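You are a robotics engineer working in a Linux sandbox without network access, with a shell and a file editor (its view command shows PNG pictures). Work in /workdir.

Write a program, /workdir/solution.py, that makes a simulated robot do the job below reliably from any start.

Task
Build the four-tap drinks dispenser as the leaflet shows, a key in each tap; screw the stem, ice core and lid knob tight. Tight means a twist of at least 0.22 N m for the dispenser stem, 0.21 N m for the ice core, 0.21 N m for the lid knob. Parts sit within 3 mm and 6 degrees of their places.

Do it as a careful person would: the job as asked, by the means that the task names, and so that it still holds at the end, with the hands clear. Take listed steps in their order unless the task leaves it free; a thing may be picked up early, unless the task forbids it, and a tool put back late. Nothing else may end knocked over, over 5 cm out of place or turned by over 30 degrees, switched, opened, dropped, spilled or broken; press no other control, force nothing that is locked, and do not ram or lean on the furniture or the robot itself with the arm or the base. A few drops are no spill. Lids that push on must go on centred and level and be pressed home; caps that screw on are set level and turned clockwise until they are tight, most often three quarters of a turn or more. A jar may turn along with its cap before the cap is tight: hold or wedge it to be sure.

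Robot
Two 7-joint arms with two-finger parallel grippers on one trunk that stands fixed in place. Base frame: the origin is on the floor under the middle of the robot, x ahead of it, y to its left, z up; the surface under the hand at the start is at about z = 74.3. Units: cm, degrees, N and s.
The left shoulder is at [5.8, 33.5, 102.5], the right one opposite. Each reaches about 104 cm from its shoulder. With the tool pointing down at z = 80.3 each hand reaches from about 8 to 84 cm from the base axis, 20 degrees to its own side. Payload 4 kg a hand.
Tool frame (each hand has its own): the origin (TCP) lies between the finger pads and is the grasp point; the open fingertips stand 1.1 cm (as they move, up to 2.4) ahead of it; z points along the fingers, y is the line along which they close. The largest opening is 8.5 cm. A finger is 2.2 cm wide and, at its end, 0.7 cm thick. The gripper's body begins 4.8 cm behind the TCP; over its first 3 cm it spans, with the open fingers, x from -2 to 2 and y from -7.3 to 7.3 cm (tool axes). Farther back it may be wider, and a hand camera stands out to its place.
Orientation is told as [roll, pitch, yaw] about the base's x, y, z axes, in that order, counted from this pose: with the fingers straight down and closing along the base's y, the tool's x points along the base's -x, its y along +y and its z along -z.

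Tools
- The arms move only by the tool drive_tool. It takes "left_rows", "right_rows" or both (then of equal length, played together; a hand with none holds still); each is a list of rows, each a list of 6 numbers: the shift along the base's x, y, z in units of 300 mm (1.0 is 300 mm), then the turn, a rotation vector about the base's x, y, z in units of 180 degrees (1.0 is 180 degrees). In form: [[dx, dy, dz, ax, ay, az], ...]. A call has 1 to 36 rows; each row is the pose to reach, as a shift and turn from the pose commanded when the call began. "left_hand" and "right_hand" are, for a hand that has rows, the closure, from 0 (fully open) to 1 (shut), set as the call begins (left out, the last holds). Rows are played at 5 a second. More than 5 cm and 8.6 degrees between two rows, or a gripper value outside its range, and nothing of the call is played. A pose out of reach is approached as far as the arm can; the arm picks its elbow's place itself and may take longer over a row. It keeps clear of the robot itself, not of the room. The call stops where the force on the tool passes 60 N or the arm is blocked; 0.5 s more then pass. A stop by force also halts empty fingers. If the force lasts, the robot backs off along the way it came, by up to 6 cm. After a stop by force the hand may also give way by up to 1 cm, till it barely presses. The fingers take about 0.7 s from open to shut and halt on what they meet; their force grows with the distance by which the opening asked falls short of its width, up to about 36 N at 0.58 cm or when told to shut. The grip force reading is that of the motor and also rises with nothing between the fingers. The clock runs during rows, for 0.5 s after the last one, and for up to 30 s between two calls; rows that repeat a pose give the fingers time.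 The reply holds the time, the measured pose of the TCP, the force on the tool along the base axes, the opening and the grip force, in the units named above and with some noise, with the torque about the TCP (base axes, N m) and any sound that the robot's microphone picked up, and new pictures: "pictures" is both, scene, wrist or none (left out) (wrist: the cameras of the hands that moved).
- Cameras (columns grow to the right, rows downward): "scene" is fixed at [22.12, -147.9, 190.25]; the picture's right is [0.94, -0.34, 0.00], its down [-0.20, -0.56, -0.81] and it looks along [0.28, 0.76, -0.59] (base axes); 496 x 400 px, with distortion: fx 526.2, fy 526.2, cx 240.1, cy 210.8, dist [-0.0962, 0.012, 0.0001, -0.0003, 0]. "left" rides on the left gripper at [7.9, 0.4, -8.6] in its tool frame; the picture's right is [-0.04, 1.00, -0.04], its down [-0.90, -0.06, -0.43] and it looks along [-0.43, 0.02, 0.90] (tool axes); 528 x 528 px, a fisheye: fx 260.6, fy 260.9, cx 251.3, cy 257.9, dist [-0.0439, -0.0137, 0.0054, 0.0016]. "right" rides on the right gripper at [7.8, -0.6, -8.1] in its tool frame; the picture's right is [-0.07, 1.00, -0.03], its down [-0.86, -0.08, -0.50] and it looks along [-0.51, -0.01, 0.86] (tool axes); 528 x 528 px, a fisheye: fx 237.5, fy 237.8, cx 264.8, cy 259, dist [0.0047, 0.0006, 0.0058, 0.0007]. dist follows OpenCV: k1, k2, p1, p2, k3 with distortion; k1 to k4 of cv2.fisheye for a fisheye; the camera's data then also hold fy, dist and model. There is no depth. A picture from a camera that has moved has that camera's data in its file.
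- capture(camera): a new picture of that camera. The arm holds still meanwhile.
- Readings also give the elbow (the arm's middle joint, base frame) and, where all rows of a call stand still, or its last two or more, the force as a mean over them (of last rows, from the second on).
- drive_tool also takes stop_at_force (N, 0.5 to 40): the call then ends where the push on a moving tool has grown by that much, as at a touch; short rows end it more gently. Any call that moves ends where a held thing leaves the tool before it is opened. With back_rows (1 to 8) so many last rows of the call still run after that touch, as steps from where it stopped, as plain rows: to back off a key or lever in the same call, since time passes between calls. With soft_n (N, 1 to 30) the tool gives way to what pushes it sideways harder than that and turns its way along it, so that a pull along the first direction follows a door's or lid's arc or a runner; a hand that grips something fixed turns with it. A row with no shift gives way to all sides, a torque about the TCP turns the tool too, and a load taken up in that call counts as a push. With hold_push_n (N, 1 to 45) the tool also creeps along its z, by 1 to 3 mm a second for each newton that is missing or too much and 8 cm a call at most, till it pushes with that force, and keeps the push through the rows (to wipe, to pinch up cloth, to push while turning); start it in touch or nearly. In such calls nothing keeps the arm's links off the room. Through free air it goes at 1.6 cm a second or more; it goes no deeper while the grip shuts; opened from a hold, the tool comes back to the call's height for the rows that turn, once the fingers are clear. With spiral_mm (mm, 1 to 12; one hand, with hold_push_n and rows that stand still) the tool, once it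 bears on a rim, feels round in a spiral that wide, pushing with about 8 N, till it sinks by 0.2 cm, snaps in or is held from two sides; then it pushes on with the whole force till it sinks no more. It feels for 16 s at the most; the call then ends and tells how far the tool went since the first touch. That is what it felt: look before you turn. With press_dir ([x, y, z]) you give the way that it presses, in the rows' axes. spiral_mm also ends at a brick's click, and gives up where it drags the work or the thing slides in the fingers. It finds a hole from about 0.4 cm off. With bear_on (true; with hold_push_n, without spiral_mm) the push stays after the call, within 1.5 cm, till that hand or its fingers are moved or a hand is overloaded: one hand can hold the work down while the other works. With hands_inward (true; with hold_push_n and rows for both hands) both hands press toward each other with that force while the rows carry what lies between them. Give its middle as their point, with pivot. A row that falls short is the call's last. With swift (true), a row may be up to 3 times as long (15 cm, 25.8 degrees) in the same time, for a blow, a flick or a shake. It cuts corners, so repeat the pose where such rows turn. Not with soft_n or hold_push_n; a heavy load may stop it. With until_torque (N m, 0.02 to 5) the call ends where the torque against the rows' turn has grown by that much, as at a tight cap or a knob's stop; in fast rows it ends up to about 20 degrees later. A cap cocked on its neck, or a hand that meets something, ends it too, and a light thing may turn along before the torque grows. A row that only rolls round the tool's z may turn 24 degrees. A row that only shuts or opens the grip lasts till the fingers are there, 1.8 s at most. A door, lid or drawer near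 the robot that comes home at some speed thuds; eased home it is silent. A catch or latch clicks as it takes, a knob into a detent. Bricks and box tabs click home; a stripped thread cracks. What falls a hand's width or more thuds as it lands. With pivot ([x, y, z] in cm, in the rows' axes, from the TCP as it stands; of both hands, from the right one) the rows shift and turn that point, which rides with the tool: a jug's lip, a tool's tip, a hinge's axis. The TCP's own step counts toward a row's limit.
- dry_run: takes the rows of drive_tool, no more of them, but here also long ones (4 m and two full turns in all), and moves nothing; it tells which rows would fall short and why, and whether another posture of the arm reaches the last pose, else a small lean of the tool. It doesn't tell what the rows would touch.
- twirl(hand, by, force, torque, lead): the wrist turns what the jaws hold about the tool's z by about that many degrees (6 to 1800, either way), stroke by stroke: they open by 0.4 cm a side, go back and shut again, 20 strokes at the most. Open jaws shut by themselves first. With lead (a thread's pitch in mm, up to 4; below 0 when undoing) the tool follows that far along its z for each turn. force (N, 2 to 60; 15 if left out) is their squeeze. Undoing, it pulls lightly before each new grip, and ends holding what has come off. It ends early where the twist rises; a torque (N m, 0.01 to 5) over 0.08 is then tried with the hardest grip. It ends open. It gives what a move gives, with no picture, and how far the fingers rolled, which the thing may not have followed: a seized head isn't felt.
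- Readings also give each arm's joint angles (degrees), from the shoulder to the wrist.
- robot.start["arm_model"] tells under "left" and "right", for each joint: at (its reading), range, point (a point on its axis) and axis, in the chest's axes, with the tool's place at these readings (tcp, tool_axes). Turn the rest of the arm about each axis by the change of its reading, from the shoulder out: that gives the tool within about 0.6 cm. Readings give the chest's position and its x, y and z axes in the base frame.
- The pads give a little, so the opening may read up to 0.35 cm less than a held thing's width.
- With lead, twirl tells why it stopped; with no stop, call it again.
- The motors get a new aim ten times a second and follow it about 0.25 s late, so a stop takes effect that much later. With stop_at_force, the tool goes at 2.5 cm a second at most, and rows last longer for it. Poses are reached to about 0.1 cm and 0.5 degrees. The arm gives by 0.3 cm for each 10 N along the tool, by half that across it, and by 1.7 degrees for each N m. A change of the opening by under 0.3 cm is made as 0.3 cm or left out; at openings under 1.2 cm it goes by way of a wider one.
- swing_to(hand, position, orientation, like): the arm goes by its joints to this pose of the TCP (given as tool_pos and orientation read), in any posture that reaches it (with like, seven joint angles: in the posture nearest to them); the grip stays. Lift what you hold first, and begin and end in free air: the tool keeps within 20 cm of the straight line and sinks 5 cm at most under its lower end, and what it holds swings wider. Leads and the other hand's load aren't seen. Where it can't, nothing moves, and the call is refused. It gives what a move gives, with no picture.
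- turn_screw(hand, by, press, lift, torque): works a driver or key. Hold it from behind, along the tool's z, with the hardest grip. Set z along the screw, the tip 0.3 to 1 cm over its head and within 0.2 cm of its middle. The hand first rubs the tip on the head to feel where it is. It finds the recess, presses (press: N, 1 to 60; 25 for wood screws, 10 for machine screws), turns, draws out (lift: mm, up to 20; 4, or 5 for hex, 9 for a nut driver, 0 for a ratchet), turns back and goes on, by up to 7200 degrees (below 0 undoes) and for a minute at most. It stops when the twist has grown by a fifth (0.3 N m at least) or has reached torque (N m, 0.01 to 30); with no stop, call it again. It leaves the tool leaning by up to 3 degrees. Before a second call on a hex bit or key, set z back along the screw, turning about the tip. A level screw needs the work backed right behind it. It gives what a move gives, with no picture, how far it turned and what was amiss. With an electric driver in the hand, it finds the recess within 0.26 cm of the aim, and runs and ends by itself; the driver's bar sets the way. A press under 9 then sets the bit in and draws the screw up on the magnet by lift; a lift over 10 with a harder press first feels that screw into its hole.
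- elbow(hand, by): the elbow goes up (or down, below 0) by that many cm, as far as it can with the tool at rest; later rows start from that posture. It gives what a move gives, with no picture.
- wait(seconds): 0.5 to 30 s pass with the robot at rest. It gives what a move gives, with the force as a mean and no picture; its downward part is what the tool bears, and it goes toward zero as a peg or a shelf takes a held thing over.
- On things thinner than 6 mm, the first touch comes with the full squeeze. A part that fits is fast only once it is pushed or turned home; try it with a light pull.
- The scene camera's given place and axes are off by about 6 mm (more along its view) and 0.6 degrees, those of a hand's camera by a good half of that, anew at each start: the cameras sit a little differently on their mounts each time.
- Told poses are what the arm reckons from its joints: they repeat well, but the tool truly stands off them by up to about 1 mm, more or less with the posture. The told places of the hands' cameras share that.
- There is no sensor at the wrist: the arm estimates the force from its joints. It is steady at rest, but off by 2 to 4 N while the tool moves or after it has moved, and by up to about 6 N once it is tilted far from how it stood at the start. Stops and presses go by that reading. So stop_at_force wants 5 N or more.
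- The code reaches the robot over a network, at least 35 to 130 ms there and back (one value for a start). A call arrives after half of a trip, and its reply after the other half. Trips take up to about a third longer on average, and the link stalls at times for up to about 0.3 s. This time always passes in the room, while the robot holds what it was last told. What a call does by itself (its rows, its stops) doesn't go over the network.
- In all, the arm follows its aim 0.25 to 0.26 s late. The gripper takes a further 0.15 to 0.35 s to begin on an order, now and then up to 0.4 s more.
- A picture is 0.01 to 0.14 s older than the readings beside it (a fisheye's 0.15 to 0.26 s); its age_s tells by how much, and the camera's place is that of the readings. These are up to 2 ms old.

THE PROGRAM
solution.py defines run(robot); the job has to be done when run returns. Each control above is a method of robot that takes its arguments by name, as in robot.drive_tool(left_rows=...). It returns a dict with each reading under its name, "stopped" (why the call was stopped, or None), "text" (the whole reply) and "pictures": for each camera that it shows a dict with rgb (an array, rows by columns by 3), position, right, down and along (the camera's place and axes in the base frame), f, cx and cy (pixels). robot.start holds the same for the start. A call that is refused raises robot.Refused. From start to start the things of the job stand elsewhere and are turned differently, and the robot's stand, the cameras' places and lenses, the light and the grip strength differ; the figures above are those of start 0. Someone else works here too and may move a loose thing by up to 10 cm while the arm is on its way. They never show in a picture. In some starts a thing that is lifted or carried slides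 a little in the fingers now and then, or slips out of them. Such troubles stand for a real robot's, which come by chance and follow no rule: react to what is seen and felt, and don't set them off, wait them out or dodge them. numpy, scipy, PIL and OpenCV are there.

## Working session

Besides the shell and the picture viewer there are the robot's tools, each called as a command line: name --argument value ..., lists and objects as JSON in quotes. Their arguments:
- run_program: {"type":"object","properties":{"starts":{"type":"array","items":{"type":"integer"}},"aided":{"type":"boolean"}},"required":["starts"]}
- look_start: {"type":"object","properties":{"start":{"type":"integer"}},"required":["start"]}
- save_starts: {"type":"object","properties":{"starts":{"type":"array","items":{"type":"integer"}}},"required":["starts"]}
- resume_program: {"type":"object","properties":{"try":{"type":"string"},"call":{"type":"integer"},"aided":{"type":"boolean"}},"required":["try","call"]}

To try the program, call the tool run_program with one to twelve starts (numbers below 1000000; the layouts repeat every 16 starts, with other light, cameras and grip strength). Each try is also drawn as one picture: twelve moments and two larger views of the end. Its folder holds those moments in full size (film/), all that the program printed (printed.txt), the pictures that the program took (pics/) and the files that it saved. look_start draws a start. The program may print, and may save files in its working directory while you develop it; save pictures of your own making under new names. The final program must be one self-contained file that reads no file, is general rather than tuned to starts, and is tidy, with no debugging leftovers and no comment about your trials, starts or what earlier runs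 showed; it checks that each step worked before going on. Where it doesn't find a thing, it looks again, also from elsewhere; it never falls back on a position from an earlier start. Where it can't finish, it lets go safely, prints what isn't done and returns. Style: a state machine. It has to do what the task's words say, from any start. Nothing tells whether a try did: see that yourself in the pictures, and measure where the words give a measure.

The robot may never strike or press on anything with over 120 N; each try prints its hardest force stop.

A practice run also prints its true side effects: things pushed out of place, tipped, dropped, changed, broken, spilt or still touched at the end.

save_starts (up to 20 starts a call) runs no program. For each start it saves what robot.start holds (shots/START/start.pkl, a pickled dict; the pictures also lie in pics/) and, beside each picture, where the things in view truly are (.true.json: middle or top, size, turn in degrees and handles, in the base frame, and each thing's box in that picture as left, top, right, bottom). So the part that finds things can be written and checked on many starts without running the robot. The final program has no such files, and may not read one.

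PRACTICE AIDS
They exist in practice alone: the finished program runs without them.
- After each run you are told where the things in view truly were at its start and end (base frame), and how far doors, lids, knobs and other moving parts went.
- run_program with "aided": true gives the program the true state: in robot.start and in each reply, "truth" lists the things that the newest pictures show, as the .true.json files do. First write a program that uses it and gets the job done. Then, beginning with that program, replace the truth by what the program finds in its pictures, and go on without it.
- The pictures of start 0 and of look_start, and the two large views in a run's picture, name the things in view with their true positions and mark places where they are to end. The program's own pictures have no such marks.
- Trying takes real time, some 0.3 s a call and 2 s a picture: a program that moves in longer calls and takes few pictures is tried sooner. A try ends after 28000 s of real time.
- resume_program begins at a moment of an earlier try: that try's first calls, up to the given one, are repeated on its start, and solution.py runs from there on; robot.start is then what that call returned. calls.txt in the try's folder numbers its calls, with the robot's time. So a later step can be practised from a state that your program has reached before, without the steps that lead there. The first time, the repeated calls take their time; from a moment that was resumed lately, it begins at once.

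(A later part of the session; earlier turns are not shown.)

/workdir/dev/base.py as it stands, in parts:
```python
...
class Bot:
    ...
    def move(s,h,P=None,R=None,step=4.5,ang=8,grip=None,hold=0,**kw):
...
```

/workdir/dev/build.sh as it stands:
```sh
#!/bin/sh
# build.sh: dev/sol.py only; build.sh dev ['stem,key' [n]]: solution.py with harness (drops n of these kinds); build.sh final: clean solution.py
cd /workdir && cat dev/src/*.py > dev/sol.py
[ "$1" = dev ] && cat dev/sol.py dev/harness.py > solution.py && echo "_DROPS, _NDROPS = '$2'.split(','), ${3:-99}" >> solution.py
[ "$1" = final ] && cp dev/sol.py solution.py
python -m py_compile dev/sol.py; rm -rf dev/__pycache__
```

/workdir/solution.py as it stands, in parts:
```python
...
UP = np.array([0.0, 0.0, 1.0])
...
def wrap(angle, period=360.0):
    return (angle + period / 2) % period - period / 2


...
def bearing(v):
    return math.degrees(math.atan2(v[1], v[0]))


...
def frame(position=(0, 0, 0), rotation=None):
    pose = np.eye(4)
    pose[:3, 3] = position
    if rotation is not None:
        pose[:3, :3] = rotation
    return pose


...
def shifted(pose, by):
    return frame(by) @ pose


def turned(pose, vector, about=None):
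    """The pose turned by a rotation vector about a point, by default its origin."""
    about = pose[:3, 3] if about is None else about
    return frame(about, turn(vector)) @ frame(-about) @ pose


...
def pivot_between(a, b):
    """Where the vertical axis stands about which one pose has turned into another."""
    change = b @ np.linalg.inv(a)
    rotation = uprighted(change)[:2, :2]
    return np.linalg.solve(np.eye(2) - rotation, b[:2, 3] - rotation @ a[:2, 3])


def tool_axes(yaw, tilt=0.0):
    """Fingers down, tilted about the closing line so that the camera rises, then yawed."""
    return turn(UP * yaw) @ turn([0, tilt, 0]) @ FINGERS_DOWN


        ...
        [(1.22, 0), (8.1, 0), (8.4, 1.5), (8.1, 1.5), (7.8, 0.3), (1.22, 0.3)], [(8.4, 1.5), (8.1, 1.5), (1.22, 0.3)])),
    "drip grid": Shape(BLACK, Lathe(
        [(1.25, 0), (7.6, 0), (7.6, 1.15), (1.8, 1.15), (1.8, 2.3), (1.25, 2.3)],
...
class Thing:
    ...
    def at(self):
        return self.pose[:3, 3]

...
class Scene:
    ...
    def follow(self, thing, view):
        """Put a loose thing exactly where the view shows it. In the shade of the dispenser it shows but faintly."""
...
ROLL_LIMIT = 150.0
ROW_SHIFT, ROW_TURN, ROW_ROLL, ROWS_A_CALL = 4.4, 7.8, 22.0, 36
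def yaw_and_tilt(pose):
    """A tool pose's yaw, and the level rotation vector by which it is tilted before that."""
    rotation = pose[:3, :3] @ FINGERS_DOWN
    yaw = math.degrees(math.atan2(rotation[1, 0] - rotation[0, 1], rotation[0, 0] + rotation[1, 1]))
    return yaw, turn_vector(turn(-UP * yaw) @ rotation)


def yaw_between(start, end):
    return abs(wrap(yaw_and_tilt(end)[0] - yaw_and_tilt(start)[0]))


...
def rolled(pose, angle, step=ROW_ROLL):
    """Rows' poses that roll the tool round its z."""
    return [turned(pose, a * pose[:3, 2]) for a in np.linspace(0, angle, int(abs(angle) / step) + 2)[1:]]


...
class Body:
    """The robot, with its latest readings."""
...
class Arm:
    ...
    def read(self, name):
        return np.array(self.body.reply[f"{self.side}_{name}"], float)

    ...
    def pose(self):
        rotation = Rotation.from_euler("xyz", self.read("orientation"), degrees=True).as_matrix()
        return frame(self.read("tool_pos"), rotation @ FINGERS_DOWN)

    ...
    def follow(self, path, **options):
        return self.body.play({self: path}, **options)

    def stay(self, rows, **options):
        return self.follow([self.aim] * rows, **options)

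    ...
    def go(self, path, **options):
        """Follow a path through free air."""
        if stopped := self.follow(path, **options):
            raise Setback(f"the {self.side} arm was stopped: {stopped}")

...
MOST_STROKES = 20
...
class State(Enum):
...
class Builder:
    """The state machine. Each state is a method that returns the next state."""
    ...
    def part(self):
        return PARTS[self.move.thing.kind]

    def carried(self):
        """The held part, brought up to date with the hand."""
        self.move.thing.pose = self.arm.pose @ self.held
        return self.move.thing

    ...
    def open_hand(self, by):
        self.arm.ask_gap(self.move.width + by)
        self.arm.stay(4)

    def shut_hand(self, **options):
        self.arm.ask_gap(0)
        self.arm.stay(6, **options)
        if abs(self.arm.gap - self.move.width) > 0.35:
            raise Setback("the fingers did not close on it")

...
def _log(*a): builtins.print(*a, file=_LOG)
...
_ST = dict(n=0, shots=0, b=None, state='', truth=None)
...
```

```bash
cd /workdir/runs && for r in 042_start33 043_start49 044_start34; do echo "=== $r"; awk '/def screw/,/did not get tight/' $r/solution.py; done; echo; tail -40 049_start65/solution.py | cut -c1-220
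```

```text
=== 042_start33
    def screw(self):
        """Turn the part clockwise, stroke by stroke, till it has twice running held more than the twist asked for."""
        arm, start, proofs = self.arm, self.arm.pose, 0
        axis, self.held = (self.move.goal[:2, 3] + self.carried().at[:2]) / 2, None
        angles = np.arange(0, np.clip(arm.roll + ROLL_LIMIT, 40, 150), ROW_TURN)
        arm.follow([turned(arm.aim, -angle * UP, np.r_[axis, 0]) for angle in angles], hold_push_n=5)
        for _ in range(MOST_STROKES):
            if abs(wrap(yaw_and_tilt(arm.pose)[0] - yaw_and_tilt(start)[0])) > 70:
                axis = pivot_between(start, arm.pose)
            loaded = arm.read("ft_torque")[2]
            self.open_hand(1.4)
            proofs = proofs + 1 if loaded - arm.read("ft_torque")[2] > self.part.twist + 0.04 else 0
            if proofs == 2:
                self.move.goal[:2, 3] = axis
                return State.CHECK
            centred = frame([*axis, arm.pose[2, 3]], tool_axes(yaw_and_tilt(arm.pose)[0]))
            back = rolled(centred, -15 if proofs else arm.roll - ROLL_LIMIT)
            arm.go([centred] + back)
            arm.go(back[-1:])
            self.shut_hand()
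            start = arm.pose
            if proofs or arm.follow(rolled(arm.aim, 270, 10), hold_push_n=5, until_torque=0.3):
                arm.follow(rolled(arm.aim, 9, 2))
        raise Setback("it did not get tight")
=== 043_start49
    def screw(self):
        """Turn the part clockwise, stroke by stroke, till it has twice running held more than the twist asked for."""
        arm, start, proofs = self.arm, self.arm.pose, 0
        axis, self.held = (self.move.goal[:2, 3] + self.carried().at[:2]) / 2, None
        angles = np.arange(0, np.clip(arm.roll + ROLL_LIMIT, 40, 150), ROW_TURN)
        arm.follow([turned(arm.aim, -angle * UP, np.r_[axis, 0]) for angle in angles], hold_push_n=5)
        for _ in range(MOST_STROKES):
            if abs(wrap(yaw_and_tilt(arm.pose)[0] - yaw_and_tilt(start)[0])) > 70:
                axis = pivot_between(start, arm.pose)
            loaded = arm.read("ft_torque")[2]
            self.open_hand(1.4)
            proofs = proofs + 1 if loaded - arm.read("ft_torque")[2] > self.part.twist + 0.04 else 0
            if proofs == 2:
                self.move.goal[:2, 3] = axis
                return State.CHECK
            centred = frame([*axis, arm.pose[2, 3]], tool_axes(yaw_and_tilt(arm.pose)[0]))
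            back = rolled(centred, -15 if proofs else arm.roll - ROLL_LIMIT)
            arm.go([centred] + back)
            arm.go(back[-1:])
            self.shut_hand()
            start = arm.pose
            if proofs or arm.follow(rolled(arm.aim, 270, 10), hold_push_n=5, until_torque=0.3):
                arm.follow(rolled(arm.aim, 9, 2))
        raise Setback("it did not get tight")
=== 044_start34
    def screw(self):
        """Turn the part clockwise, stroke by stroke, till it has twice running held more than the twist asked for."""
        arm, start, proofs = self.arm, self.arm.pose, 0
        axis, self.held = (self.move.goal[:2, 3] + self.carried().at[:2]) / 2, None
        angles = np.arange(0, np.clip(arm.roll + ROLL_LIMIT, 40, 150), ROW_TURN)
        arm.follow([turned(arm.aim, -angle * UP, np.r_[axis, 0]) for angle in angles], hold_push_n=5)
        for _ in range(MOST_STROKES):
            if abs(wrap(yaw_and_tilt(arm.pose)[0] - yaw_and_tilt(start)[0])) > 70:
                axis = pivot_between(start, arm.pose)
            loaded = arm.read("ft_torque")[2]
            self.open_hand(1.4)
            proofs = proofs + 1 if loaded - arm.read("ft_torque")[2] > self.part.twist + 0.04 else 0
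            if proofs == 2:
                self.move.goal[:2, 3] = axis
                return State.CHECK
            centred = frame([*axis, arm.pose[2, 3]], tool_axes(yaw_and_tilt(arm.pose)[0]))
            back = rolled(centred, -15 if proofs else arm.roll - ROLL_LIMIT)
            arm.go([centred] + back)
            arm.go(back[-1:])
            self.shut_hand()
            start = arm.pose
            if proofs or arm.follow(rolled(arm.aim, 270, 10), hold_push_n=5, until_torque=0.3):
                arm.follow(rolled(arm.aim, 9, 2))
        raise Setback("it did not get tight")

        raise Slipped('dropped')
    return _play(self, paths, pictures, **o)
Body.play = play
_rk = Scene.review_keys
def review_keys(self, views):
    _ST['state'] = 'find'; _rk(self, views); _ST['state'] = 'inspect'; ring = self.named('tap ring'); T = _ST['truth'] or []
    r = [t for t in T if t['name'] == 'tap ring']
    _log(f" KEYS v{[v.number for v in views]} ring {wrap(bearing(ring.pose[:3, 0]) - r[0]['yaw'], 90) if r else 0:.1f}", *[f"{bearing(k.at - ring.at):.0f}:{wrap(bearing(k.pose[:3, 0]) - bearing(ring.pose[:3, 0]), 90):.1f
Scene.review_keys = review_keys
_DROPS, _NDROPS = ''.split(','), 99

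class X:
    def __init__(s, robot, side=1):
        robot.start.setdefault('arm_model',{k:{'point':[0,[5.8,y,0]]} for k,y in(('left',33.5),('right',-33.5))})
        _ST['rng']=0; _ST['drops']=[]
        s.body=Body(robot); s.arm=s.body.arms[side]; s.arm.closure=1; s.last={}; s.T={}
    def see(s):
        """sum of key turns since last time, ring on stem turn, number of keys"""
        T=s.body.reply.get('truth') if s.body.reply.get('pictures') else s.body.robot.capture(camera='scene')['truth']
        s.T.update({t['name']:t for t in T}); ring=s.T['tap ring']; a=n=0
        for t in T:
            if t['name']=='tap key' and t['centre'][2]>ring['centre'][2]:
                k=round((bearing(np.array(t['centre'])-ring['centre'])-ring['yaw'])/90)%4; y=t['yaw']-ring['yaw']
                a+=abs(wrap(y-s.last.get(k,y))); s.last[k]=y; n+=1
        y=ring['yaw']-s.T['dispenser stem']['yaw']; r=wrap(y-s.last.get('r',y)); s.last['r']=y
        return int(a),int(r),n
    @property
    def rel(s): return int(wrap(s.T['ice core']['yaw']-s.T['dispenser stem']['yaw']))
    def tell(s, tag):
        a=s.see(); _log(f"X {tag}: keys {a} rel {s.rel} stem {s.T['dispenser stem']['yaw']:.0f} foot {s.T['dispenser foot']['yaw']:.0f} t {s.body.reply['time_s']} Tz {s.arm.read('ft_torque')[2]} g {s.arm.gap}/{s.arm.read
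def run(robot):
    x=X(robot); arm=x.arm; arm.ask_gap(arm.gap); x.tell('start'); w=arm.gap
    for rep in range(45):
        axis=np.array(x.T['ice core']['centre'][:2])+[0,-.05]
        c=frame([*axis,arm.pose[2,3]],tool_axes(yaw_and_tilt(arm.pose)[0])); b=rolled(c,arm.roll-100)
        try:
            arm.follow([c]+b); arm.follow(b[-1:]); arm.ask_gap(0); arm.stay(6); a=x.see()
            arm.follow(rolled(arm.aim,9,2)); T=arm.read('ft_torque')[2]; b=x.see(); arm.ask_gap(w); arm.stay(4); c=x.see()
            _log(f"X {rep} shut {a} roll {b} open {c} T {T-arm.read('ft_torque')[2]:.2f} rel {x.rel} foot {x.T['drip pan']['yaw']:.0f}")
        except Setback as e: _log('X !',e); arm.ask_gap(w); arm.stay(4)
```

```bash
cd /workdir/dev; for r in 030 031 032 033 034 035 036 037 038 039 040 041; do python t_jolt.py $r 4; done 2>&1 | cut -c1-110 | head -80
```

```text
(no output)
```

```bash
cd /workdir/runs && diff 042_start33/solution.py 044_start34/solution.py | cut -c1-170 | head -120; cd ../dev; python lg.py 044_34 'until_torque' 0 0 2>/dev/null | head -3; cat lg.py
```

```text
1021,1023c1021,1022
<     @property
<     def askew(self):
<         """The built keys that do not stand crosswise, each with its seat."""
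---
>     def askew(self, limit):
>         """The built keys that are more than so many degrees from crosswise, each with its seat."""
1025c1024
<                 if apart(key.pose, seat) < 1 and abs(key.pose[:3, 0] @ seat[:3, 1]) > 0.075]
---
>                 if apart(key.pose, seat) < 1 and abs(key.pose[:3, 0] @ seat[:3, 1]) > math.radians(limit)]
1072,1074c1071,1072
<         """See how the tap ring and the built keys are turned now, and lose the keys that have left their taps."""
<         ring, keys = self.named("tap ring"), [thing for thing in self.built if thing.kind == "key"]
<         hiding = [thing for thing in self.built if thing not in keys]
---
>         """See how the tap ring is turned now, which of its taps have a key, and how these are turned."""
>         ring, hiding = self.named("tap ring"), [thing for thing in self.built if thing.kind != "key"]
1077,1081c1075,1080
<         for key, seat in zip(keys, self.key_seats):
<             seen = key_in(seat, self.size, views, hiding)
<             key.pose = seen.pose if seen else frame([*seat[:2, 3], self.table.z])
<             if not seen:
<                 self.lose(key)
---
>         self.built, self.lost = list(hiding), [thing for thing in self.lost if thing.kind != "key"]
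>         for seat in self.key_seats:
>             if key := key_in(seat, self.size, views, hiding):
>                 self.built.append(key)
>             else:
>                 self.lost.append(Thing("key", frame([*seat[:2, 3], self.table.z]), self.size))
1345a1345
>     offers: int = 8      # after so many misses it is put back and taken anew
1364c1364
<     Part("lid", 21.23, 26.1, "ice core", 2.64, 2.55, slack=0.18),
---
>     Part("lid", 21.23, 26.1, "ice core", 2.64, 2.55, offers=2, slack=0.18),
1630c1630
<     def nudges(self):
---
>     def nudges(self, askew):
1636c1636
<         for key, seat in scene.askew:
---
>         for key, seat in askew:
1679c1679
< PROBES = [(0, 0), (0, 0), (0.17, 0), (-0.17, 0), (0, 0.17), (0, -0.17), (0.34, 0), (-0.34, 0)]
---
> PROBES = [(0, 0), (-0.1, 0), (-0.05, 0.17), (-0.05, -0.17), (-0.25, 0), (0.15, 0), (0, 0), (0.3, 0)]
1683c1683,1684
< MOST_NUDGES = 3
---
> # How many degrees a key may seem askew before it is pushed square, round by round.
> ASKEW_LIMITS = (3.0, 4.5, 6.0, 6.0)
1725,1726c1726,1727
<         self.keys_seen = False    # whether all keys were seen in their taps after the ice core was tightened
<         self.nudged = 0           # how often keys were pushed square since then
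---
>         self.shaken = False       # whether a part has been tightened since all keys were seen in their taps
>         self.nudged = 0           # how often keys were pushed square since that tightening
1880a1882,1886
>     def nudges(self):
>         """The strokes of the next round of pushing keys square."""
>         rounds_left = self.nudged < len(ASKEW_LIMITS)
>         return self.planner.nudges(self.scene.askew(ASKEW_LIMITS[self.nudged])) if rounds_left else []
> 
1902c1908
<         if not self.undone or self.tries[self.progress] >= MOST_TRIES:
---
>         if self.tries[self.progress] >= MOST_TRIES or not (self.undone or self.shaken):
1904c1910
<         if step.kind == "strainer" and not self.keys_seen:
---
>         if self.shaken and step.kind != "key":
1932,1933c1938,1942
<         gone = not scene.waiting(self.step.kind) and self.searches[self.step.kind] >= MOST_SEARCHES
<         return State.FINISH if gone else State.PLAN
---
>         if scene.waiting(self.step.kind):
>             return State.PLAN
>         if self.searches[self.step.kind] >= MOST_SEARCHES:
>             return State.FINISH
>         return State.INSPECT if self.shaken else State.PLAN
2079a2089,2090
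>             if self.part.twist and PARTS["key"] not in self.undone:
>                 self.shaken, self.nudged = True, 0
2083,2084c2094,2095
<         """Look down on the taps from four sides, as tightening the ice core can shake the keys round or out."""
<         top = self.scene.named("ice core").top
---
>         """Look down on the taps from four sides, as tightening a part can shake the keys round or out."""
>         top = max((thing.top for thing in self.scene.built), key=lambda point: point[2])
2089c2100
<         if self.nudged < MOST_NUDGES and self.planner.nudges():
---
>         if self.nudges():
2091c2102
<         self.keys_seen = self.step.kind != "key"
---
>         self.shaken = self.step.kind == "key"
2096,2097c2107,2108
<         self.nudged += 1
<         for arm, (*stroke, back) in self.planner.nudges():
---
>         nudges, self.nudged = self.nudges(), self.nudged + 1
>         for arm, (*stroke, back) in nudges:
2118c2129
<         if self.misses >= len(PROBES) or self.tries[self.progress] >= MOST_TRIES:
---
>         if self.misses >= self.part.offers or self.tries[self.progress] >= MOST_TRIES:
2125c2136,2137
<         undone = [part.kind for part in self.undone] + ["squaring a key"] * len(self.scene.askew if self.scene else ())
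---
>         askew = self.scene.askew(ASKEW_LIMITS[-1]) if self.scene else []
>         undone = [part.kind for part in self.undone] + ["squaring a key"] * len(askew)
2235a2248,2274
> 
> _lower = Builder.lower
> _TR = dict(n=0)
> def lower(self):
 c58 r 28 push_n: 5 torque: 0.3 [66.12 -26.92 86.37] [0.0 0.0 -61.1] F[-1.0 0.1 1.1] T[0.23 -0.23 -0.1] g3.37/41.1 q90 STOP3 the torque grew by the amount asked
"""lg.py run pattern before after [nth]: compact log lines round the nth match"""
import sys,re
run,pat,b,a=sys.argv[1:5]; n=int(sys.argv[5]) if len(sys.argv)>5 else 0
L=open(f"/workdir/runs/{run.replace('_','_start')}/log.txt").read().split('\n')
i=[k for k,l in enumerate(L) if re.search(pat,l)][n]
for l in L[max(0,i-int(b)):i+int(a)+1]:
    if '-q' not in sys.argv: l=re.sub(r' q\[.*? (-?\d+)\]',r' q\1',l)
    l=re.sub(r'stopped in row (\d+) \(\w+ hand\): ',r'STOP\1 ',l); l=re.sub(r"[{}']| t\d+\.\d|; the commanded.*|stop_at_|hold_|until_",'',l)
    print(re.sub(' +',' ',l)[:190])
```

```bash
cd /workdir/runs && tail -32 044_start34/solution.py | cut -c1-200; cd ../dev; python lg.py 051_79 'KEYS' 24 0 | cut -c1-150
```

```text
    _ST['state'] = 'find'; _rk(self, views); _ST['state'] = 'inspect'; ring = self.named('tap ring'); T = _ST['truth'] or []
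    r = [t for t in T if t['name'] == 'tap ring']
    _log(f" KEYS v{[v.number for v in views]} ring {wrap(bearing(ring.pose[:3, 0]) - r[0]['yaw'], 90) if r else 0:.1f}", *[f"{bearing(k.at - ring.at):.0f}:{wrap(bearing(k.pose[:3, 0]) - bearing(ring.p
Scene.review_keys = review_keys
_DROPS, _NDROPS = ''.split(','), 99

_lower = Builder.lower
_TR = dict(n=0)
def lower(self):
    arm, move, part = self.arm, self.move, self.part
    if part.kind != 'lid' or not move.to_seat or _TR['n'] >= 9: return _lower(self)
    radius = (0, 0.15, 0.27)[_TR['n'] % 3]; _TR['n'] += 1; size = self.scene.size
    home = move.goal @ np.linalg.inv(self.held); R = turn(UP * bearing(arm.aim[:3, 0]))
    h = lambda: (arm.pose - home)[2, 3]
    arm.go(self.down_to(shifted(home, ((part.entry - part.seat) * size + 1.0) * UP)))
    for k, p in enumerate(PROBES):
        if k: arm.go([shifted(home, R[:, :2] @ p + (h() + 0.5) * UP)] * 3)
        miss = (move.goal[:3, 3] + R[:, :2] @ p - self.carried().at) * [1, 1, 0]
        arm.follow([shifted(arm.aim, miss - z * UP) for z in np.arange(0.1, h() - 0.9, 0.2)], stop_at_force=6)
        if h() < 1.4: break
    a = h(); F0 = arm.read('ft_force')
    if a < 1.4:
        top = shifted(arm.aim, (0.75 - a) * UP)
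        arm.follow([shifted(top, radius * min(1, (i + 1) / 4) * heading(60 * i) - 0.0135 * i * UP) for i in range(34)] + [shifted(top, -0.45 * UP)])
        b = h(); F = arm.read('ft_force') - F0
        arm.follow([shifted(arm.aim, -z * UP) for z in np.arange(0.05, 0.9, 0.1)], stop_at_force=5, pictures='wrist')
        T = self.body.reply.get('truth') or []; ring = [t['yaw'] for t in T if t['name'] == 'tap ring']
        _log(f"XL r{radius} probes {k} {b:.2f} F{F[2]:.0f} end {h():.2f} tilt {[t['tilt'] for t in T if t['name'] == 'dispenser lid']} keys {[int(wrap(t['yaw'] - ring[0], 90)) for t in T if t['name'] 
    else: _log(f'XL r{radius} no entry {a:.2f}')
    self.misses = 8; self.tries[self.progress] = 0
    raise Setback('trial')
Builder.lower = lower
 c190 r 19 push_n: 5 torque: 0.3 [65.19 -29.01 96.33] [-0.1 0.0 66.6] F[-1.6 0.2 3.3] T[-0.04 0.07 0.01] g2.91/34.9 q-119 
 c191 r 4 [65.19 -29.03 96.05] [0.0 0.0 67.0] F[0.3 0.2 1.6] T[-0.01 0.13 0.01] g4.32/0.1 q-119 
 c192 r 14 [65.19 -29.11 96.1] [0.1 0.1 -23.8] F[0.2 -0.2 -0.1] T[-0.01 0.15 0.13] g4.32/0.1 q126 
 c193 r 1 [65.19 -29.07 96.11] [0.1 0.0 -23.9] F[0.2 0.2 0.1] T[-0.06 0.13 0.11] g4.32/0.1 q125 
 c194 r 6 [65.16 -29.02 96.06] [0.0 0.0 -23.9] F[0.1 -1.6 0.9] T[-0.05 0.17 0.15] g2.91/34.9 q125 
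 c195 r 19 push_n: 5 torque: 0.3 [65.26 -28.92 95.98] [0.3 0.2 -112.3] F[0.5 -1.9 0.9] T[0.08 0.15 -0.2] g2.91/34.2 q44 STOP7 the torque grew by the a
 c196 r 4 [65.25 -28.92 95.98] [0.2 0.2 -111.7] F[0.3 -1.7 0.8] T[0.07 0.23 0.05] g4.32/0.0 q45 
 c197 r 6 [65.24 -29.04 95.96] [0.3 0.0 -6.1] F[0.0 -0.7 1.5] T[-0.04 0.08 0.04] g4.32/0.0 q141 
 c198 r 1 [65.24 -29.02 95.96] [-0.3 -0.1 -6.3] F[-0.4 -1.1 1.2] T[0.02 0.05 0.06] g4.32/0.1 q140 
 c199 r 6 [65.24 -29.06 95.97] [-0.4 -0.1 -6.4] F[-0.6 -2.4 1.6] T[0.01 -0.01 0.09] g2.91/34.5 q140 
 c200 r 19 push_n: 5 torque: 0.3 [65.26 -29.07 95.97] [-0.3 -0.1 -8.7] F[-0.5 0.5 0.6] T[-0.11 -0.04 -0.23] g2.91/34.6 q138 STOP1 the torque grew by t
 c201 r 5 [65.21 -29.07 95.96] [-0.2 0.0 -16.2] F[-0.7 0.4 0.7] T[-0.16 0.02 0.49] g2.91/35.4 q131 
 c202 r 4 [65.21 -29.07 95.97] [-0.2 0.0 -17.3] F[-0.9 0.6 0.9] T[-0.19 -0.03 0.02] g4.32/0.0 q130 
 c203 r 2 [65.32 -29.01 95.96] [0.0 0.0 -2.0] F[-0.7 -0.3 0.4] T[0.03 0.07 0.04] g4.32/0.1 q144 
 c204 r 1 [65.32 -29.03 95.97] [0.0 -0.1 -2.2] F[-0.8 -0.3 0.3] T[0.04 0.04 0.05] g4.32/0.0 q144 
 c205 r 6 [65.3 -29.05 96.0] [-0.1 -0.1 -2.6] F[-0.8 -2.3 1.3] T[-0.01 0.07 0.05] g2.96/34.7 q144 
 c206 r 5 [65.33 -29.07 96.0] [-0.2 -0.3 -11.0] F[1.0 -3.5 0.7] T[0.0 0.11 0.35] g2.91/34.4 q136 
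 c207 r 4 [65.24 -28.98 96.02] [-0.2 -0.3 -11.5] F[0.6 -0.2 -0.2] T[-0.02 0.25 -0.01] g4.32/0.1 q135 
 c208 r 4 [65.26 -28.97 100.03] [-0.2 -0.3 -11.5] F[-0.5 0.1 -0.5] T[-0.04 -0.01 0.03] g4.32/0.1 q137 
 fit v[82] ice core m0.53 d[-0.02 0.01 0. ] err[ 0.04 -0.01 0.03] tilt 0
 c209 r 18 [71.62 -28.92 98.46] [0.1 0.2 -73.1] F[0.2 -0.2 2.1] T[-0.07 0.11 -0.01] g0.0/26.6 q89 
 c210 r 25 [70.76 -18.94 91.7] [0.1 0.1 137.0] F[0.4 -1.6 0.9] T[0.11 0.08 0.13] g0.0/26.6 q-70 
 c211 r 17 [55.06 -23.53 91.72] [-0.2 0.2 -133.4] F[1.6 0.9 0.6] T[-0.12 0.32 0.07] g0.0/26.9 q-3 
 c212 r 12 [65.76 -40.69 91.73] [0.2 -0.3 -162.9] F[-0.1 -0.1 1.1] T[-0.04 0.14 0.12] g0.0/26.5 q-2 
 KEYS v[83, 84, 85, 86] ring -0.1 158:-35.6/-36 -112:-30.9/-29
```

```bash
cd /workdir/runs && ls | cut -d_ -f1 | uniq -c | tr '\n' ' '; echo; for r in $(ls | cut -d_ -f1 | uniq); do d=$(ls -d ${r}_* | head -1); [ -f $d/solution.py ] && echo "$r $(awk '/def screw/,/get tight/' $d/solution.py | grep -E 'until_torque|twirl' | sed 's/  */ /g' | cut -c1-130 | tr '\n' '|')"; done | uniq -f1; df -h /workdir | tail -1
```

```text
      1 002       1 003       1 004       1 005       1 006       1 007       1 008       1 009       1 010       1 011       8 012       2 013       3 014       1 015       1 016       1 017       3 018       6 019       1 020       6 021       6 022      10 023       1 024       4 025       4 026      12 027       1 028       1 029       1 030       1 031       1 032       1 033       1 034       1 035       1 036       1 037       1 038       1 039       1 040       1 041      12 042      10 043       6 044       1 045       1 046       8 047       5 048       1 049       1 050       8 051 
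003 
011  b.last=r=robot.twirl(hand=h,by=1300,force=30,torque=.3,lead=1.5); b.sync(h); extra(r); TT(b,name,None,'twirl')|
012 
014  hold_push_n=5, until_torque=0.4)|
019  arm.follow(rolled(arm.aim, arm.roll + ROLL_LIMIT), hold_push_n=5, until_torque=0.4)|
021  if arm.follow(rolled(arm.aim, 270), hold_push_n=5, until_torque=0.3):|
023  if proofs or arm.follow(rolled(arm.aim, 270, 10), hold_push_n=5, until_torque=0.3):|
028 
034  if proofs or arm.follow(rolled(arm.aim, 270, 10), hold_push_n=5, until_torque=0.3):|
047  arm.follow(rolled(arm.aim, 270, 15), hold_push_n=5, until_torque=0.3)|
/dev/vda        252G   18G   64G  23% /
```

```bash
cd /workdir/runs && for r in 028 029 030 031 032 033 034 035 036 037 038 039 040 041 045 046; do d=$(ls -d ${r}_*); echo "== $d $(grep -c '^X' $d/log.txt 2>/dev/null)"; grep '^X' $d/log.txt 2>/dev/null | sed -n '2,4p' | cut -c1-140; done
```

```text
== 028_start23 0
== 029_start23 0
== 030_start23 0
== 031_start23 0
== 032_start23 0
== 033_start23 0
== 034_start23 
== 035_start23 0
== 036_start19 0
== 037_start23 0
== 038_start23 0
== 039_start23 0
== 040_start23 0
== 041_start23 0
== 045_start49 12
X drive_tool was refused: row 1 steps farther than a row can; nothing moved
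X swift25: keys (0, 0, 4) rel 171 stem 53 foot -103 t 545.2 Tz 0.01 g 3.17/38.5 roll 28 z 98.05
X light: keys (0, 0, 4) rel 171 stem 53 foot -103 t 553.8 Tz 0.01 g 3.12/17.7 roll 105 z 98.22
== 046_start49 208
X back: keys (4, 1, 4) rel 165 stem 53 foot -103 t 563.8 Tz 0.04 g 3.17/39.3 roll 25 z 98.11
X fast: keys (4, -1, 4) rel 35 stem 47 foot -103 t 566.4 Tz -0.35 g 3.12/38.7 roll -74 z 98.05
X back: keys (4, 0, 4) rel 164 stem 48 foot -103 t 574.4 Tz -0.05 g 3.12/38.3 roll 27 z 98.09
```

```bash
cd /workdir/runs && awk '/^class X/{f=1} f' 046_start49/solution.py | awk '/^def run/{f=1} f' | cut -c1-200; grep '^X' 046_start49/log.txt | sed -E 's/X //; s/: keys \(([0-9]+), (-?[0-9]+), ([0-9])\) rel (-?[0-9]+).*/ \1,\2,\3 r\4/' | tr '\n' ';' | cut -c1-4200; for r in 028 029 030 031 032 033; do echo; echo "== $r"; sed -n '2,3p' ${r}_start23/log.txt | cut -c1-160; wc -l < ${r}_start23/log.txt; done
```

```text
def run(robot):
    x=X(robot); arm=x.arm; x.see(); home=np.r_[60.98,-12.82,arm.pose[2,3]-0.1]; P=dict(pictures='scene')
    def regrip(gap=0, roll=140, dz=0):
        arm.ask_gap(4.5); arm.stay(4); c=frame(home+dz*UP,tool_axes(yaw_and_tilt(arm.pose)[0])); b=rolled(c,arm.roll-roll)
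        arm.follow([c]+b); arm.follow(b[-1:]); arm.ask_gap(gap); arm.stay(6)
    def led(angle,step): r=rolled(arm.aim,angle,step); return [shifted(p,-0.175*angle/360*(i+1)/len(r)*UP) for i,p in enumerate(r)]
    def slow():
        if arm.follow(rolled(arm.aim,190,10),hold_push_n=5,until_torque=0.3,**P): return
    def fast(): arm.follow(led(190,23.9),until_torque=0.3,**P)
    def twirl(): x.body.call('twirl',hand='right',by=360,lead=1.75,torque=0.3); arm.aim=arm.pose
    def light(): regrip(3.0,60,0.05); arm.follow(led(190,23.9),**P)
    arm.follow(rolled(arm.aim,140,23)); regrip(0,60,0.05)
    for rep in range(26):
        for f in (slow,fast,twirl,light):
            try:
                f(); x.tell(f.__name__)
                regrip(0,-60); arm.follow(led(-np.clip(wrap(165-x.rel-130)+130,5,200),23.9),**P); n=x.tell('back')[2]
            except Setback as e: _log('X !',e); regrip(0,60); x.see()
        if n==0: break
slow 0,0,4 r38;back 4,1,4 r165;fast 4,-1,4 r35;back 4,0,4 r164;twirl 0,0,4 r35;back 0,0,4 r165;light 0,0,4 r33;back 0,0,4 r165;slow 38,-4,4 r62;back 0,0,4 r166;fast 0,0,4 r45;back 0,0,4 r165;twirl 0,0,4 r37;back 0,0,4 r165;light 0,0,4 r34;back 0,0,4 r164;slow 0,0,4 r38;back 0,0,4 r165;fast 0,0,4 r36;back 1,0,4 r165;twirl 0,0,4 r38;back 1,0,4 r165;light 2,0,4 r35;back 1,0,4 r165;slow 0,0,4 r36;back 1,0,4 r166;fast 0,0,4 r34;back 4,1,4 r165;twirl 0,0,4 r38;back 0,0,4 r165;light 3,-1,4 r33;back 4,1,4 r164;slow 0,0,4 r37;back 1,0,4 r165;fast 0,0,4 r34;back 0,0,4 r165;twirl 0,0,4 r39;back 0,0,4 r165;light 0,0,4 r34;back 0,0,4 r165;slow 0,0,4 r39;back 72,-10,4 r178;fast 69,0,4 r53;back 1,0,4 r165;twirl 0,0,4 r39;back 0,0,4 r165;light 1,0,4 r34;back 0,0,4 r164;slow 0,0,4 r34;back 0,0,4 r163;fast 0,0,4 r27;back 1,0,4 r161;twirl 0,0,4 r39;back 0,0,4 r165;light 1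,0,4 r34;back 1,0,4 r162;slow 4,0,4 r42;back 0,0,4 r165;fast 0,0,4 r28;back 4,0,4 r156;twirl 0,0,4 r37;back 0,0,4 r165;light 0,0,4 r34;back 0,0,4 r162;slow 0,0,4 r34;back 0,0,4 r162;fast 0,0,4 r25;back 0,0,4 r127;twirl 0,0,4 r36;back 0,0,4 r165;light 0,0,4 r34;back 0,0,4 r161;slow 0,0,4 r39;back 0,0,4 r165;fast 0,0,4 r29;back 2,0,4 r155;twirl 38,-1,4 r37;back 4,1,4 r166;light 4,-1,4 r33;back 0,0,4 r164;slow 0,0,4 r38;back 0,0,4 r165;fast 0,0,4 r27;back 2,1,4 r146;twirl 12,1,4 r39;back 0,0,4 r165;light 0,0,4 r34;back 0,0,4 r165;slow 0,0,4 r40;back 0,0,4 r165;fast 0,0,4 r36;back 0,0,4 r165;twirl 35,1,3 r49;back 0,0,3 r165;light 0,0,3 r34;back 0,0,3 r166;slow 0,0,3 r44;back 0,0,3 r165;fast 0,0,3 r39;back 0,0,3 r166;twirl 29,1,3 r29;back 0,0,3 r162;light 0,0,3 r35;back 0,0,3 r165;slow 0,0,3 r134;back 0,0,3 r165;fast 2,-1,3 r32;back 4,3,2 r177;twirl 0,0,2 r34;back 0,0,2 r165;light 0,0,2 r34;back 0,0,2 r165;slow 11,-6,2 r32;back 0,0,2 r164;fast 0,0,2 r27;back 0,0,2 r158;twirl 0,0,2 r37;back 19,1,2 r-176;light 0,0,2 r35;back 0,0,2 r164;slow 0,0,2 r37;back 7,2,2 r160;fast 0,0,2 r41;back 0,0,2 r166;twirl 0,0,2 r36;back 0,0,2 r165;light 0,0,2 r34;back 0,0,2 r165;slow 0,0,2 r37;back 0,0,2 r165;fast 0,0,2 r27;back 1,-1,2 r145;twirl 11,-2,2 r39;back 0,0,2 r165;light 14,-29,2 r35;back 0,0,2 r165;slow 0,0,2 r40;back 0,0,2 r165;fast 0,0,2 r29;back 0,0,2 r158;twirl 1,0,2 r37;back 21,-2,2 r172;light 0,0,2 r34;back 0,0,2 r164;slow 0,0,2 r50;back 0,0,2 r165;fast 2,2,2 r62;back 0,0,2 r165;twirl 0,0,2 r36;back 0,0,2 r165;light 6,2,2 r35;back 0,0,2 r165;slow 0,0,2 r40;back 0,0,2 r165;fast 0,0,2 r29;back 0,0,2 r160;twirl 0,0,2 r39;back 14,0,2 r-177;light 1,0,2 r34;back 0,0,2 r164;slow 0,0,2 r29;back 0,0,2 r163;fast 2,-15,1 r27;back 1,1,1 r159;twirl 0,0,1 r39;back 0,0,1 r165;light 0,0,1 r34;back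 0,0,1 r165;slow 0,0,1 r30;back 0,0,1 r165;fast 0,0,1 r33;back 0,0,1 r165;twirl 0,0,1 r37;back 12,-4,1 r-180;light 0,0,1 r34;back 0,0,1 r165;slow 0,0,1 r36;back 0,0,1 r165;fast 0,0,1 r40;back 0,0,1 r166;twirl 0,0,1 r37;back 0,0,1 r165;light 0,0,1 r34;back 0,0,1 r165;slow 0,0,1 r33;back 0,0,1 r164;fast 0,0,1 r27;back 1,0,1 r149;twirl 19,-1,1 r12;back 1,1,1 r13;light 0,0,1 r13;back 1,-1,1 r13;slow 0,0,1 r13;back 1,1,1 r14;fast 1,0,1 r13;back 0,0,1 r14;twirl 0,0,1 r14;back 0,0,1 r15;light 1,0,1 r14;back 0,0,1 r15;slow 0,0,1 r15;back 0,0,1 r16;fast 0,0,1 r16;back 2,1,1 r17;twirl 0,0,1 r18;back 0,0,1 r19;light 0,0,1 r19;back 0,0,1 r21;

== 028
regrip Tz 0.24 core [-125.0] globe [-165.0] ring -77.0 0 [0, 1, -1, 2] 
turn120 Tz 0.02 core [-145.0] globe [-165.0] ring -77.0 0 [0, 1, -1, 2] 
3

== 029
regrip Tz 0.24 core [-125.0] globe [-165.0] ring -77.0 0 [0, 1, -1, 2] 
turn120 Tz 0.02 core [-145.0] globe [-165.0] ring -77.0 0 [0, 1, -1, 2] 
38

== 030
slow p5 0 dwell 1 back 40 112.0
slow p20 1 dwell 1 back 1 113.0
18

== 031
slow none: . . 0(3k) 0(3k) 0(3k) 0(3k) 0(3k) 0(3k) 0(3k) 0(3k) 0(3k) 0(3k) 0(3k) 0(3k) 0(3k) 0(3k) 0(3k) 0(3k) 0(3k) 0(3k)
fast p5: 225/15 1(3k) 0(3k) 0(3k) 0(3k) 0(3k) 0(3k) 0(3k) 0(3k) 0(3k) 0(3k) 0(3k) 0(3k) 0(3k) 0(3k) 0(3k) 0(3k) 0(3k) 0(3k) 0(3k)
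6

== 032
back 147>98 s137 T-0.2 | 159>111 s137 T0.1 | 172>123 s137 T0.1 | -177>135 s137 T0.1 | -165>147 s137 T0.3 | -153>159 s137 T0.1 | -141>171 s137 T0.2
-159>153 s137 T0.1 | -171>141 s137 T0.2 | 178>129 s137 T0.1 | 165>117 s137 T0.1 | 153>119 s135 T0.2 K9 | 141>107 s135 T0.2 | 130>96 s135 T0.4 | 118>90 s135 T0.6
4

== 033
slow pull 28.4:  , , /-14,/-79 /-14,/-79 /-14,/-79 /-14,/-79 /-14,/-79 /-14,/-79 /-14,/-80 /-14,/-79 /-14,/-79 /-14,/-80
fast none 36.9:  , , /-14,/-79 /-14,/-80 /-13,/-80 /-13,/-79 /-13,/-79 /-14,/-79 /-14,/-79 /-14,/-79 /-14,/-80 /-14,/-80
6
```

```bash
cd /workdir/dev; cut -c1-210 harness.py; cat xbase.py | cut -c1-200 | head -8
```

```text
# ================================================================ practice harness (not part of the program)
import pickle, os, traceback, time as _time
_LOG = open('log.txt', 'w', buffering=1)
_NAMES = {'dispenser foot':'foot','tap key':'key','rubber seal':'seal','glass globe':'globe','strainer ring':'strainer','dispenser lid':'lid','dispenser stem':'stem','lid knob':'knob'}
np.set_printoptions(precision=2, suppress=True, linewidth=200)
import builtins
def _log(*a): builtins.print(*a, file=_LOG)
def print(t):
    _log('PRINT', t)
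    if t.startswith(('Not done', 'The disp')): builtins.print(t[:40])
_ST = dict(n=0, shots=0, b=None, state='', truth=None)
_call = Body.call
def call(self, control, **a):
    _ST['n'] += 1
    try: return _call(self, control, **a)
    finally:
        r = self.reply; h = a.get('hand') or ('right' if 'right_rows' in a else 'left')
        if r.get('pictures'): _ST['truth'] = r.get('truth')
        extra = {k: v for k, v in r.items() if not k.startswith(('left', 'right', 'chest', 'time_s', 'text', 'truth', 'pictures', 'stopped', 'stops so', 'arm_model'))}
        opts = {k: v for k, v in a.items() if not k.startswith(('left', 'right', 'pictures', 'hand', 'like', 'position', 'orientation'))}
        _log(f"   c{_ST['n']} t{r['time_s']} {h[0]} {len(a.get(h + '_rows', [])) or control} {opts or ''} {r[h + '_tool_pos']} {r[h + '_orientation']} F{r[h + '_ft_force']} T{r[h + '_ft_torque']} g{r[h + '_fing
Body.call = call
_view = Arm.view
def view(self):
    b = _ST['b']; v = _view(self); v.number = _ST['shots']; _ST['shots'] += 1
    with open('shots.pk', 'ab') as f:
        pickle.dump(dict(side=self.side, picture=dict(self.body.reply['pictures'][self.side]), tool=self.pose, gap=self.gap, truth=self.body.reply.get('truth'), mount=self.mount.copy(), state=_ST['state'], call
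                         kind=b.move.thing.kind if b.move else None, held=b.held, goal=b.move.goal if b.move else None, size=b.scene.size if b.scene else 1, z=b.scene.table.z if b.scene else 0,
                         things=[(t.kind, t.pose, 'b' if t in b.scene.built else 'l' if t in b.scene.loose else 'f', bool(b.move) and t is b.move.thing) for t in b.scene.things] if b.scene else []), f)
    return v
Arm.view = view
def _err(t):
    c = [x for x in _ST['truth'] or [] if _NAMES.get(x['name'], x['name']) == t.kind]
    if not c: return ''
    x = min(c, key=lambda x: np.linalg.norm(x['centre'] - t.middle))
    return f"err{t.middle - x['centre']} tilt {x['tilt']}"
_settle = settle
def settle(thing, views, *a, **k):
    r = _settle(thing, views, *a, **k)
    if _ST['state'] not in ('survey', 'find') and (not _ST.get('rev') or r.match < .3): _log(f"   fit v{[v.number for v in views]} {r.kind} m{r.match:.2f} d{r.at - thing.at} {_err(r)}")
    return r
_review = Scene.review
def review(self, *a):
    _ST['rev'] = 1; _review(self, *a); _ST['rev'] = 0
Scene.review = review
_refit = refit_held
def refit_held(thing, view, *a):
    r = _refit(thing, view, *a); R = view.tool[:3, :3]
    _log(f"   hold v{view.number} {r.kind} m{match(thing, [view]):.2f} {_err(thing)}" + ('' if r is thing else f" SLID m{r.match:.2f} d{(r.middle - thing.middle) @ R} a{turn_vector(r.pose[:3, :3] @ thing.pose[:
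    return r
def _wrap(name):
    f = getattr(Builder, name)
    def g(self):
        _ST['b'] = self; _ST['state'] = name; t0 = _time.process_time()
        try: r = f(self)
        except Exception as e:
            _log(f'!! {name} {self.step.kind}: {e!r}')
            if not isinstance(e, Setback): _log(traceback.format_exc())
            raise
        m = self.move
        if name == 'survey': _log('SURVEY', round(self.scene.size, 3), round(self.scene.table.z, 2), [a.mount for a in self.body.arms], ' '.join(f'{t.kind[-4:]} {t.match:.2f}' for t in self.scene.things))
        elif name == 'plan' and r is State.APPROACH: _log(f"PLAN {m.thing.kind} {m.arm.side} {m.thing.at} -> {'seat' if m.to_seat else 'spot'} {m.goal[:3, 3]} tilt {np.linalg.norm(yaw_and_tilt(m.grip)[1]):.0f} 
        elif name in ('find', 'recover'): _log(f' {name.upper()} -> {r.name} cpu {_time.process_time() - t0:.0f}')
        return r
    setattr(Builder, name, g)
for _s in State:
    if hasattr(Builder, _s.name.lower()): _wrap(_s.name.lower())
_regain = Scene.regain
def regain(self, views):
    before = list(self.things); _regain(self, views)
    for t in self.things:
        if t not in before: _log(f" FOUND v{[v.number for v in views]} {t.kind} m{t.match:.2f} lean {lean(t.pose):.0f} rise {t.floor - self.table.z:.1f} {_err(t)}")
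Scene.regain = regain
_play = Body.play
def play(self, paths, pictures='none', **o):
    b = _ST['b']
    if 'rng' not in _ST:
        _ST['rng'] = np.random.default_rng(int(np.asarray(self.robot.start['pictures']['scene']['rgb']).sum())); _ST['drops'] = list(_ST['rng'].permutation(_DROPS))[:_NDROPS]
    if _ST['state'] == 'aim' and b.move.thing.kind in _ST['drops'] and lean(b.origin) < 4 and len(paths[b.arm]) > 6:
        rng, arm, path = _ST['rng'], b.arm, paths[b.arm]; _ST['drops'].remove(b.move.thing.kind)
        k = int(rng.integers(2, min(9, len(path) - 2)))
        tip = turned(path[k], heading(rng.uniform(0, 360)) * rng.choice([0, 8, 20]))
        _play(self, {arm: path[:k + 1] + straight(path[k], tip)})
        arm.ask_gap(b.move.width + 1.5)
        try: _play(self, {arm: [shifted(tip, (path[k + 1] - path[k])[:3, 3] * s) for s in (0.5, 1, 1.5)] + [shifted(tip, (path[k + 1] - path[k])[:3, 3] * 1.5)] * 3})
        except Slipped: pass
        _log(f'DROP {b.move.thing.kind} row {k} from {b.carried().at}')
        raise Slipped('dropped')
    return _play(self, paths, pictures, **o)
Body.play = play
_rk = Scene.review_keys
def review_keys(self, views):
    _ST['state'] = 'find'; _rk(self, views); _ST['state'] = 'inspect'; ring = self.named('tap ring'); T = _ST['truth'] or []
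    r = [t for t in T if t['name'] == 'tap ring']
    _log(f" KEYS v{[v.number for v in views]} ring {wrap(bearing(ring.pose[:3, 0]) - r[0]['yaw'], 90) if r else 0:.1f}", *[f"{bearing(k.at - ring.at):.0f}:{wrap(bearing(k.pose[:3, 0]) - bearing(ring.pose[:3, 0]
Scene.review_keys = review_keys

class X:
    def __init__(s, robot, side=1):
        robot.start.setdefault('arm_model',{k:{'point':[0,[5.8,y,0]]} for k,y in(('left',33.5),('right',-33.5))})
        _ST['rng']=0; _ST['drops']=[]
        s.body=Body(robot); s.arm=s.body.arms[side]; s.arm.closure=1; s.last={}; s.T={}
    def see(s):
        """sum of key turns since last time, ring on stem turn, number of keys"""
```

```bash
cd /workdir/dev; cat > x_where.py <<'EOF'

_W = dict(on=False, last={}, tag='')
def _see(body):
    T = body.reply.get('truth') or []; N = {t['name']: t for t in T}; L = _W['last']; ring = N.get('tap ring'); out = []
    if not ring: return 'no ring'
    a = n = 0
    for t in T:
        if t['name'] == 'tap key' and t['centre'][2] > ring['centre'][2]:
            k = round((bearing(np.array(t['centre']) - ring['centre']) - ring['yaw']) / 90) % 4; y = t['yaw'] - ring['yaw']
            a += abs(wrap(y - L.get(k, y))); L[k] = y; n += 1
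    for name, s in (('dispenser foot', 'f'), ('drip pan', 'p'), ('drip grid', 'd'), ('dispenser stem', 's'), ('tap ring', 'r'), ('rubber seal', 'e'), ('glass globe', 'g'), ('ice core', 'c')):
        if name in N:
            t = N[name]; o = L.get(name, t); L[name] = t
            out.append(f"{s}{wrap(t['yaw'] - o['yaw']):.0f}/{np.linalg.norm(np.subtract(t['centre'], o['centre'])[:2]) * 10:.1f}")
    c, g = N.get('ice core'), N.get('glass globe')
    return f"K{a:.0f} n{n} " + ' '.join(out) + (f" h{c['centre'][2] - g['centre'][2]:.2f}" if c and g else '')
_play2 = Body.play
def play2(self, paths, pictures='none', **o):
    if not _W['on']: return _play2(self, paths, pictures, **o)
    arm = list(paths)[0]; q = arm.roll
    r = _play2(self, paths, 'scene', **o)
    _log(f"X {_W['tag']} {'shut' if arm.closure > .9 else 'open'} {arm.roll - q:.0f}{'!' if r else ''} T{arm.read('ft_torque')[2]} {_see(self)} {self.reply.get('sound') or ''}")
    return r
Body.play = play2
def _screw(self, step, first):
    arm, start, proofs = self.arm, self.arm.pose, 0
    if first:
        axis, self.held = (self.move.goal[:2, 3] + self.carried().at[:2]) / 2, None
        arm.stay(1)
        angles = np.arange(0, np.clip(arm.roll + ROLL_LIMIT, 40, 150), ROW_TURN)
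        arm.follow([turned(arm.aim, -angle * UP, np.r_[axis, 0]) for angle in angles], hold_push_n=5)
    else: axis = self.move.goal[:2, 3].copy()
    for _ in range(MOST_STROKES):
        if yaw_between(start, arm.pose) > 70:
            axis = pivot_between(start, arm.pose)
        loaded = arm.read("ft_torque")[2]
        self.open_hand(1.4)
        proofs = proofs + 1 if loaded - arm.read("ft_torque")[2] > self.part.twist + 0.04 else 0
        if proofs == 2:
            self.move.goal[:2, 3] = axis
            return
        centred = frame([*axis, arm.pose[2, 3]], tool_axes(yaw_and_tilt(arm.pose)[0]))
        back = rolled(centred, -15 if proofs else arm.roll - ROLL_LIMIT)
        _W['on'] = False; arm.go([centred] + back); _W['on'] = True
        arm.go(back[-1:])
        self.shut_hand()
        start = arm.pose
        if proofs or arm.follow(rolled(arm.aim, 270, step), hold_push_n=5, until_torque=0.3):
            arm.follow(rolled(arm.aim, 9, 2))
def screw2(self):
    if self.part.kind != 'ice core': return _screw0(self)
    arm = self.arm; _W['on'] = True; _ST['state'] = 'screw'
    try:
        for rep in range(4):
            _W['tag'] = f'in{rep}'; _screw(self, 10, rep == 0)
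            _W['tag'] = f'out{rep}'
            for k in range(2 if rep < 3 else 0):
                c = frame([*self.move.goal[:2, 3], arm.pose[2, 3]], tool_axes(yaw_and_tilt(arm.pose)[0])); b = rolled(c, arm.roll + 130)
                _W['on'] = False; arm.follow([c] + b); arm.follow(b[-1:]); _W['on'] = True; self.shut_hand()
                r = rolled(arm.aim, -270, 15); arm.follow([shifted(p, 0.13 * (i + 1) / len(r) * UP) for i, p in enumerate(r)])
                self.open_hand(1.4)
    except Setback as e: _log('X !', e)
    _W['on'] = False; self.open_hand(1.4)
    return State.DONE
_screw0 = Builder.screw
Builder.screw = screw2
EOF
./build.sh dev; cat x_where.py >> ../solution.py; python -m py_compile ../solution.py; grep -m2 -i "sound\|heard\|thud" ../runs/051_start79/log.txt ../runs/051_start73/log.txt | cut -c1-50,200-330
```

```text
../runs/051_start79/log.txt:   c195 t565.4 r 19 {'pped in row 7 (right hand): the torque grew by the amount asked; the commanded pose is now the measured one {'heard': 'thud thud'}
../runs/051_start73/log.txt:   c103 t325.4 r 20  [ld thing left the tool; the commanded pose is now the measured one {'heard': 'thud'}
```

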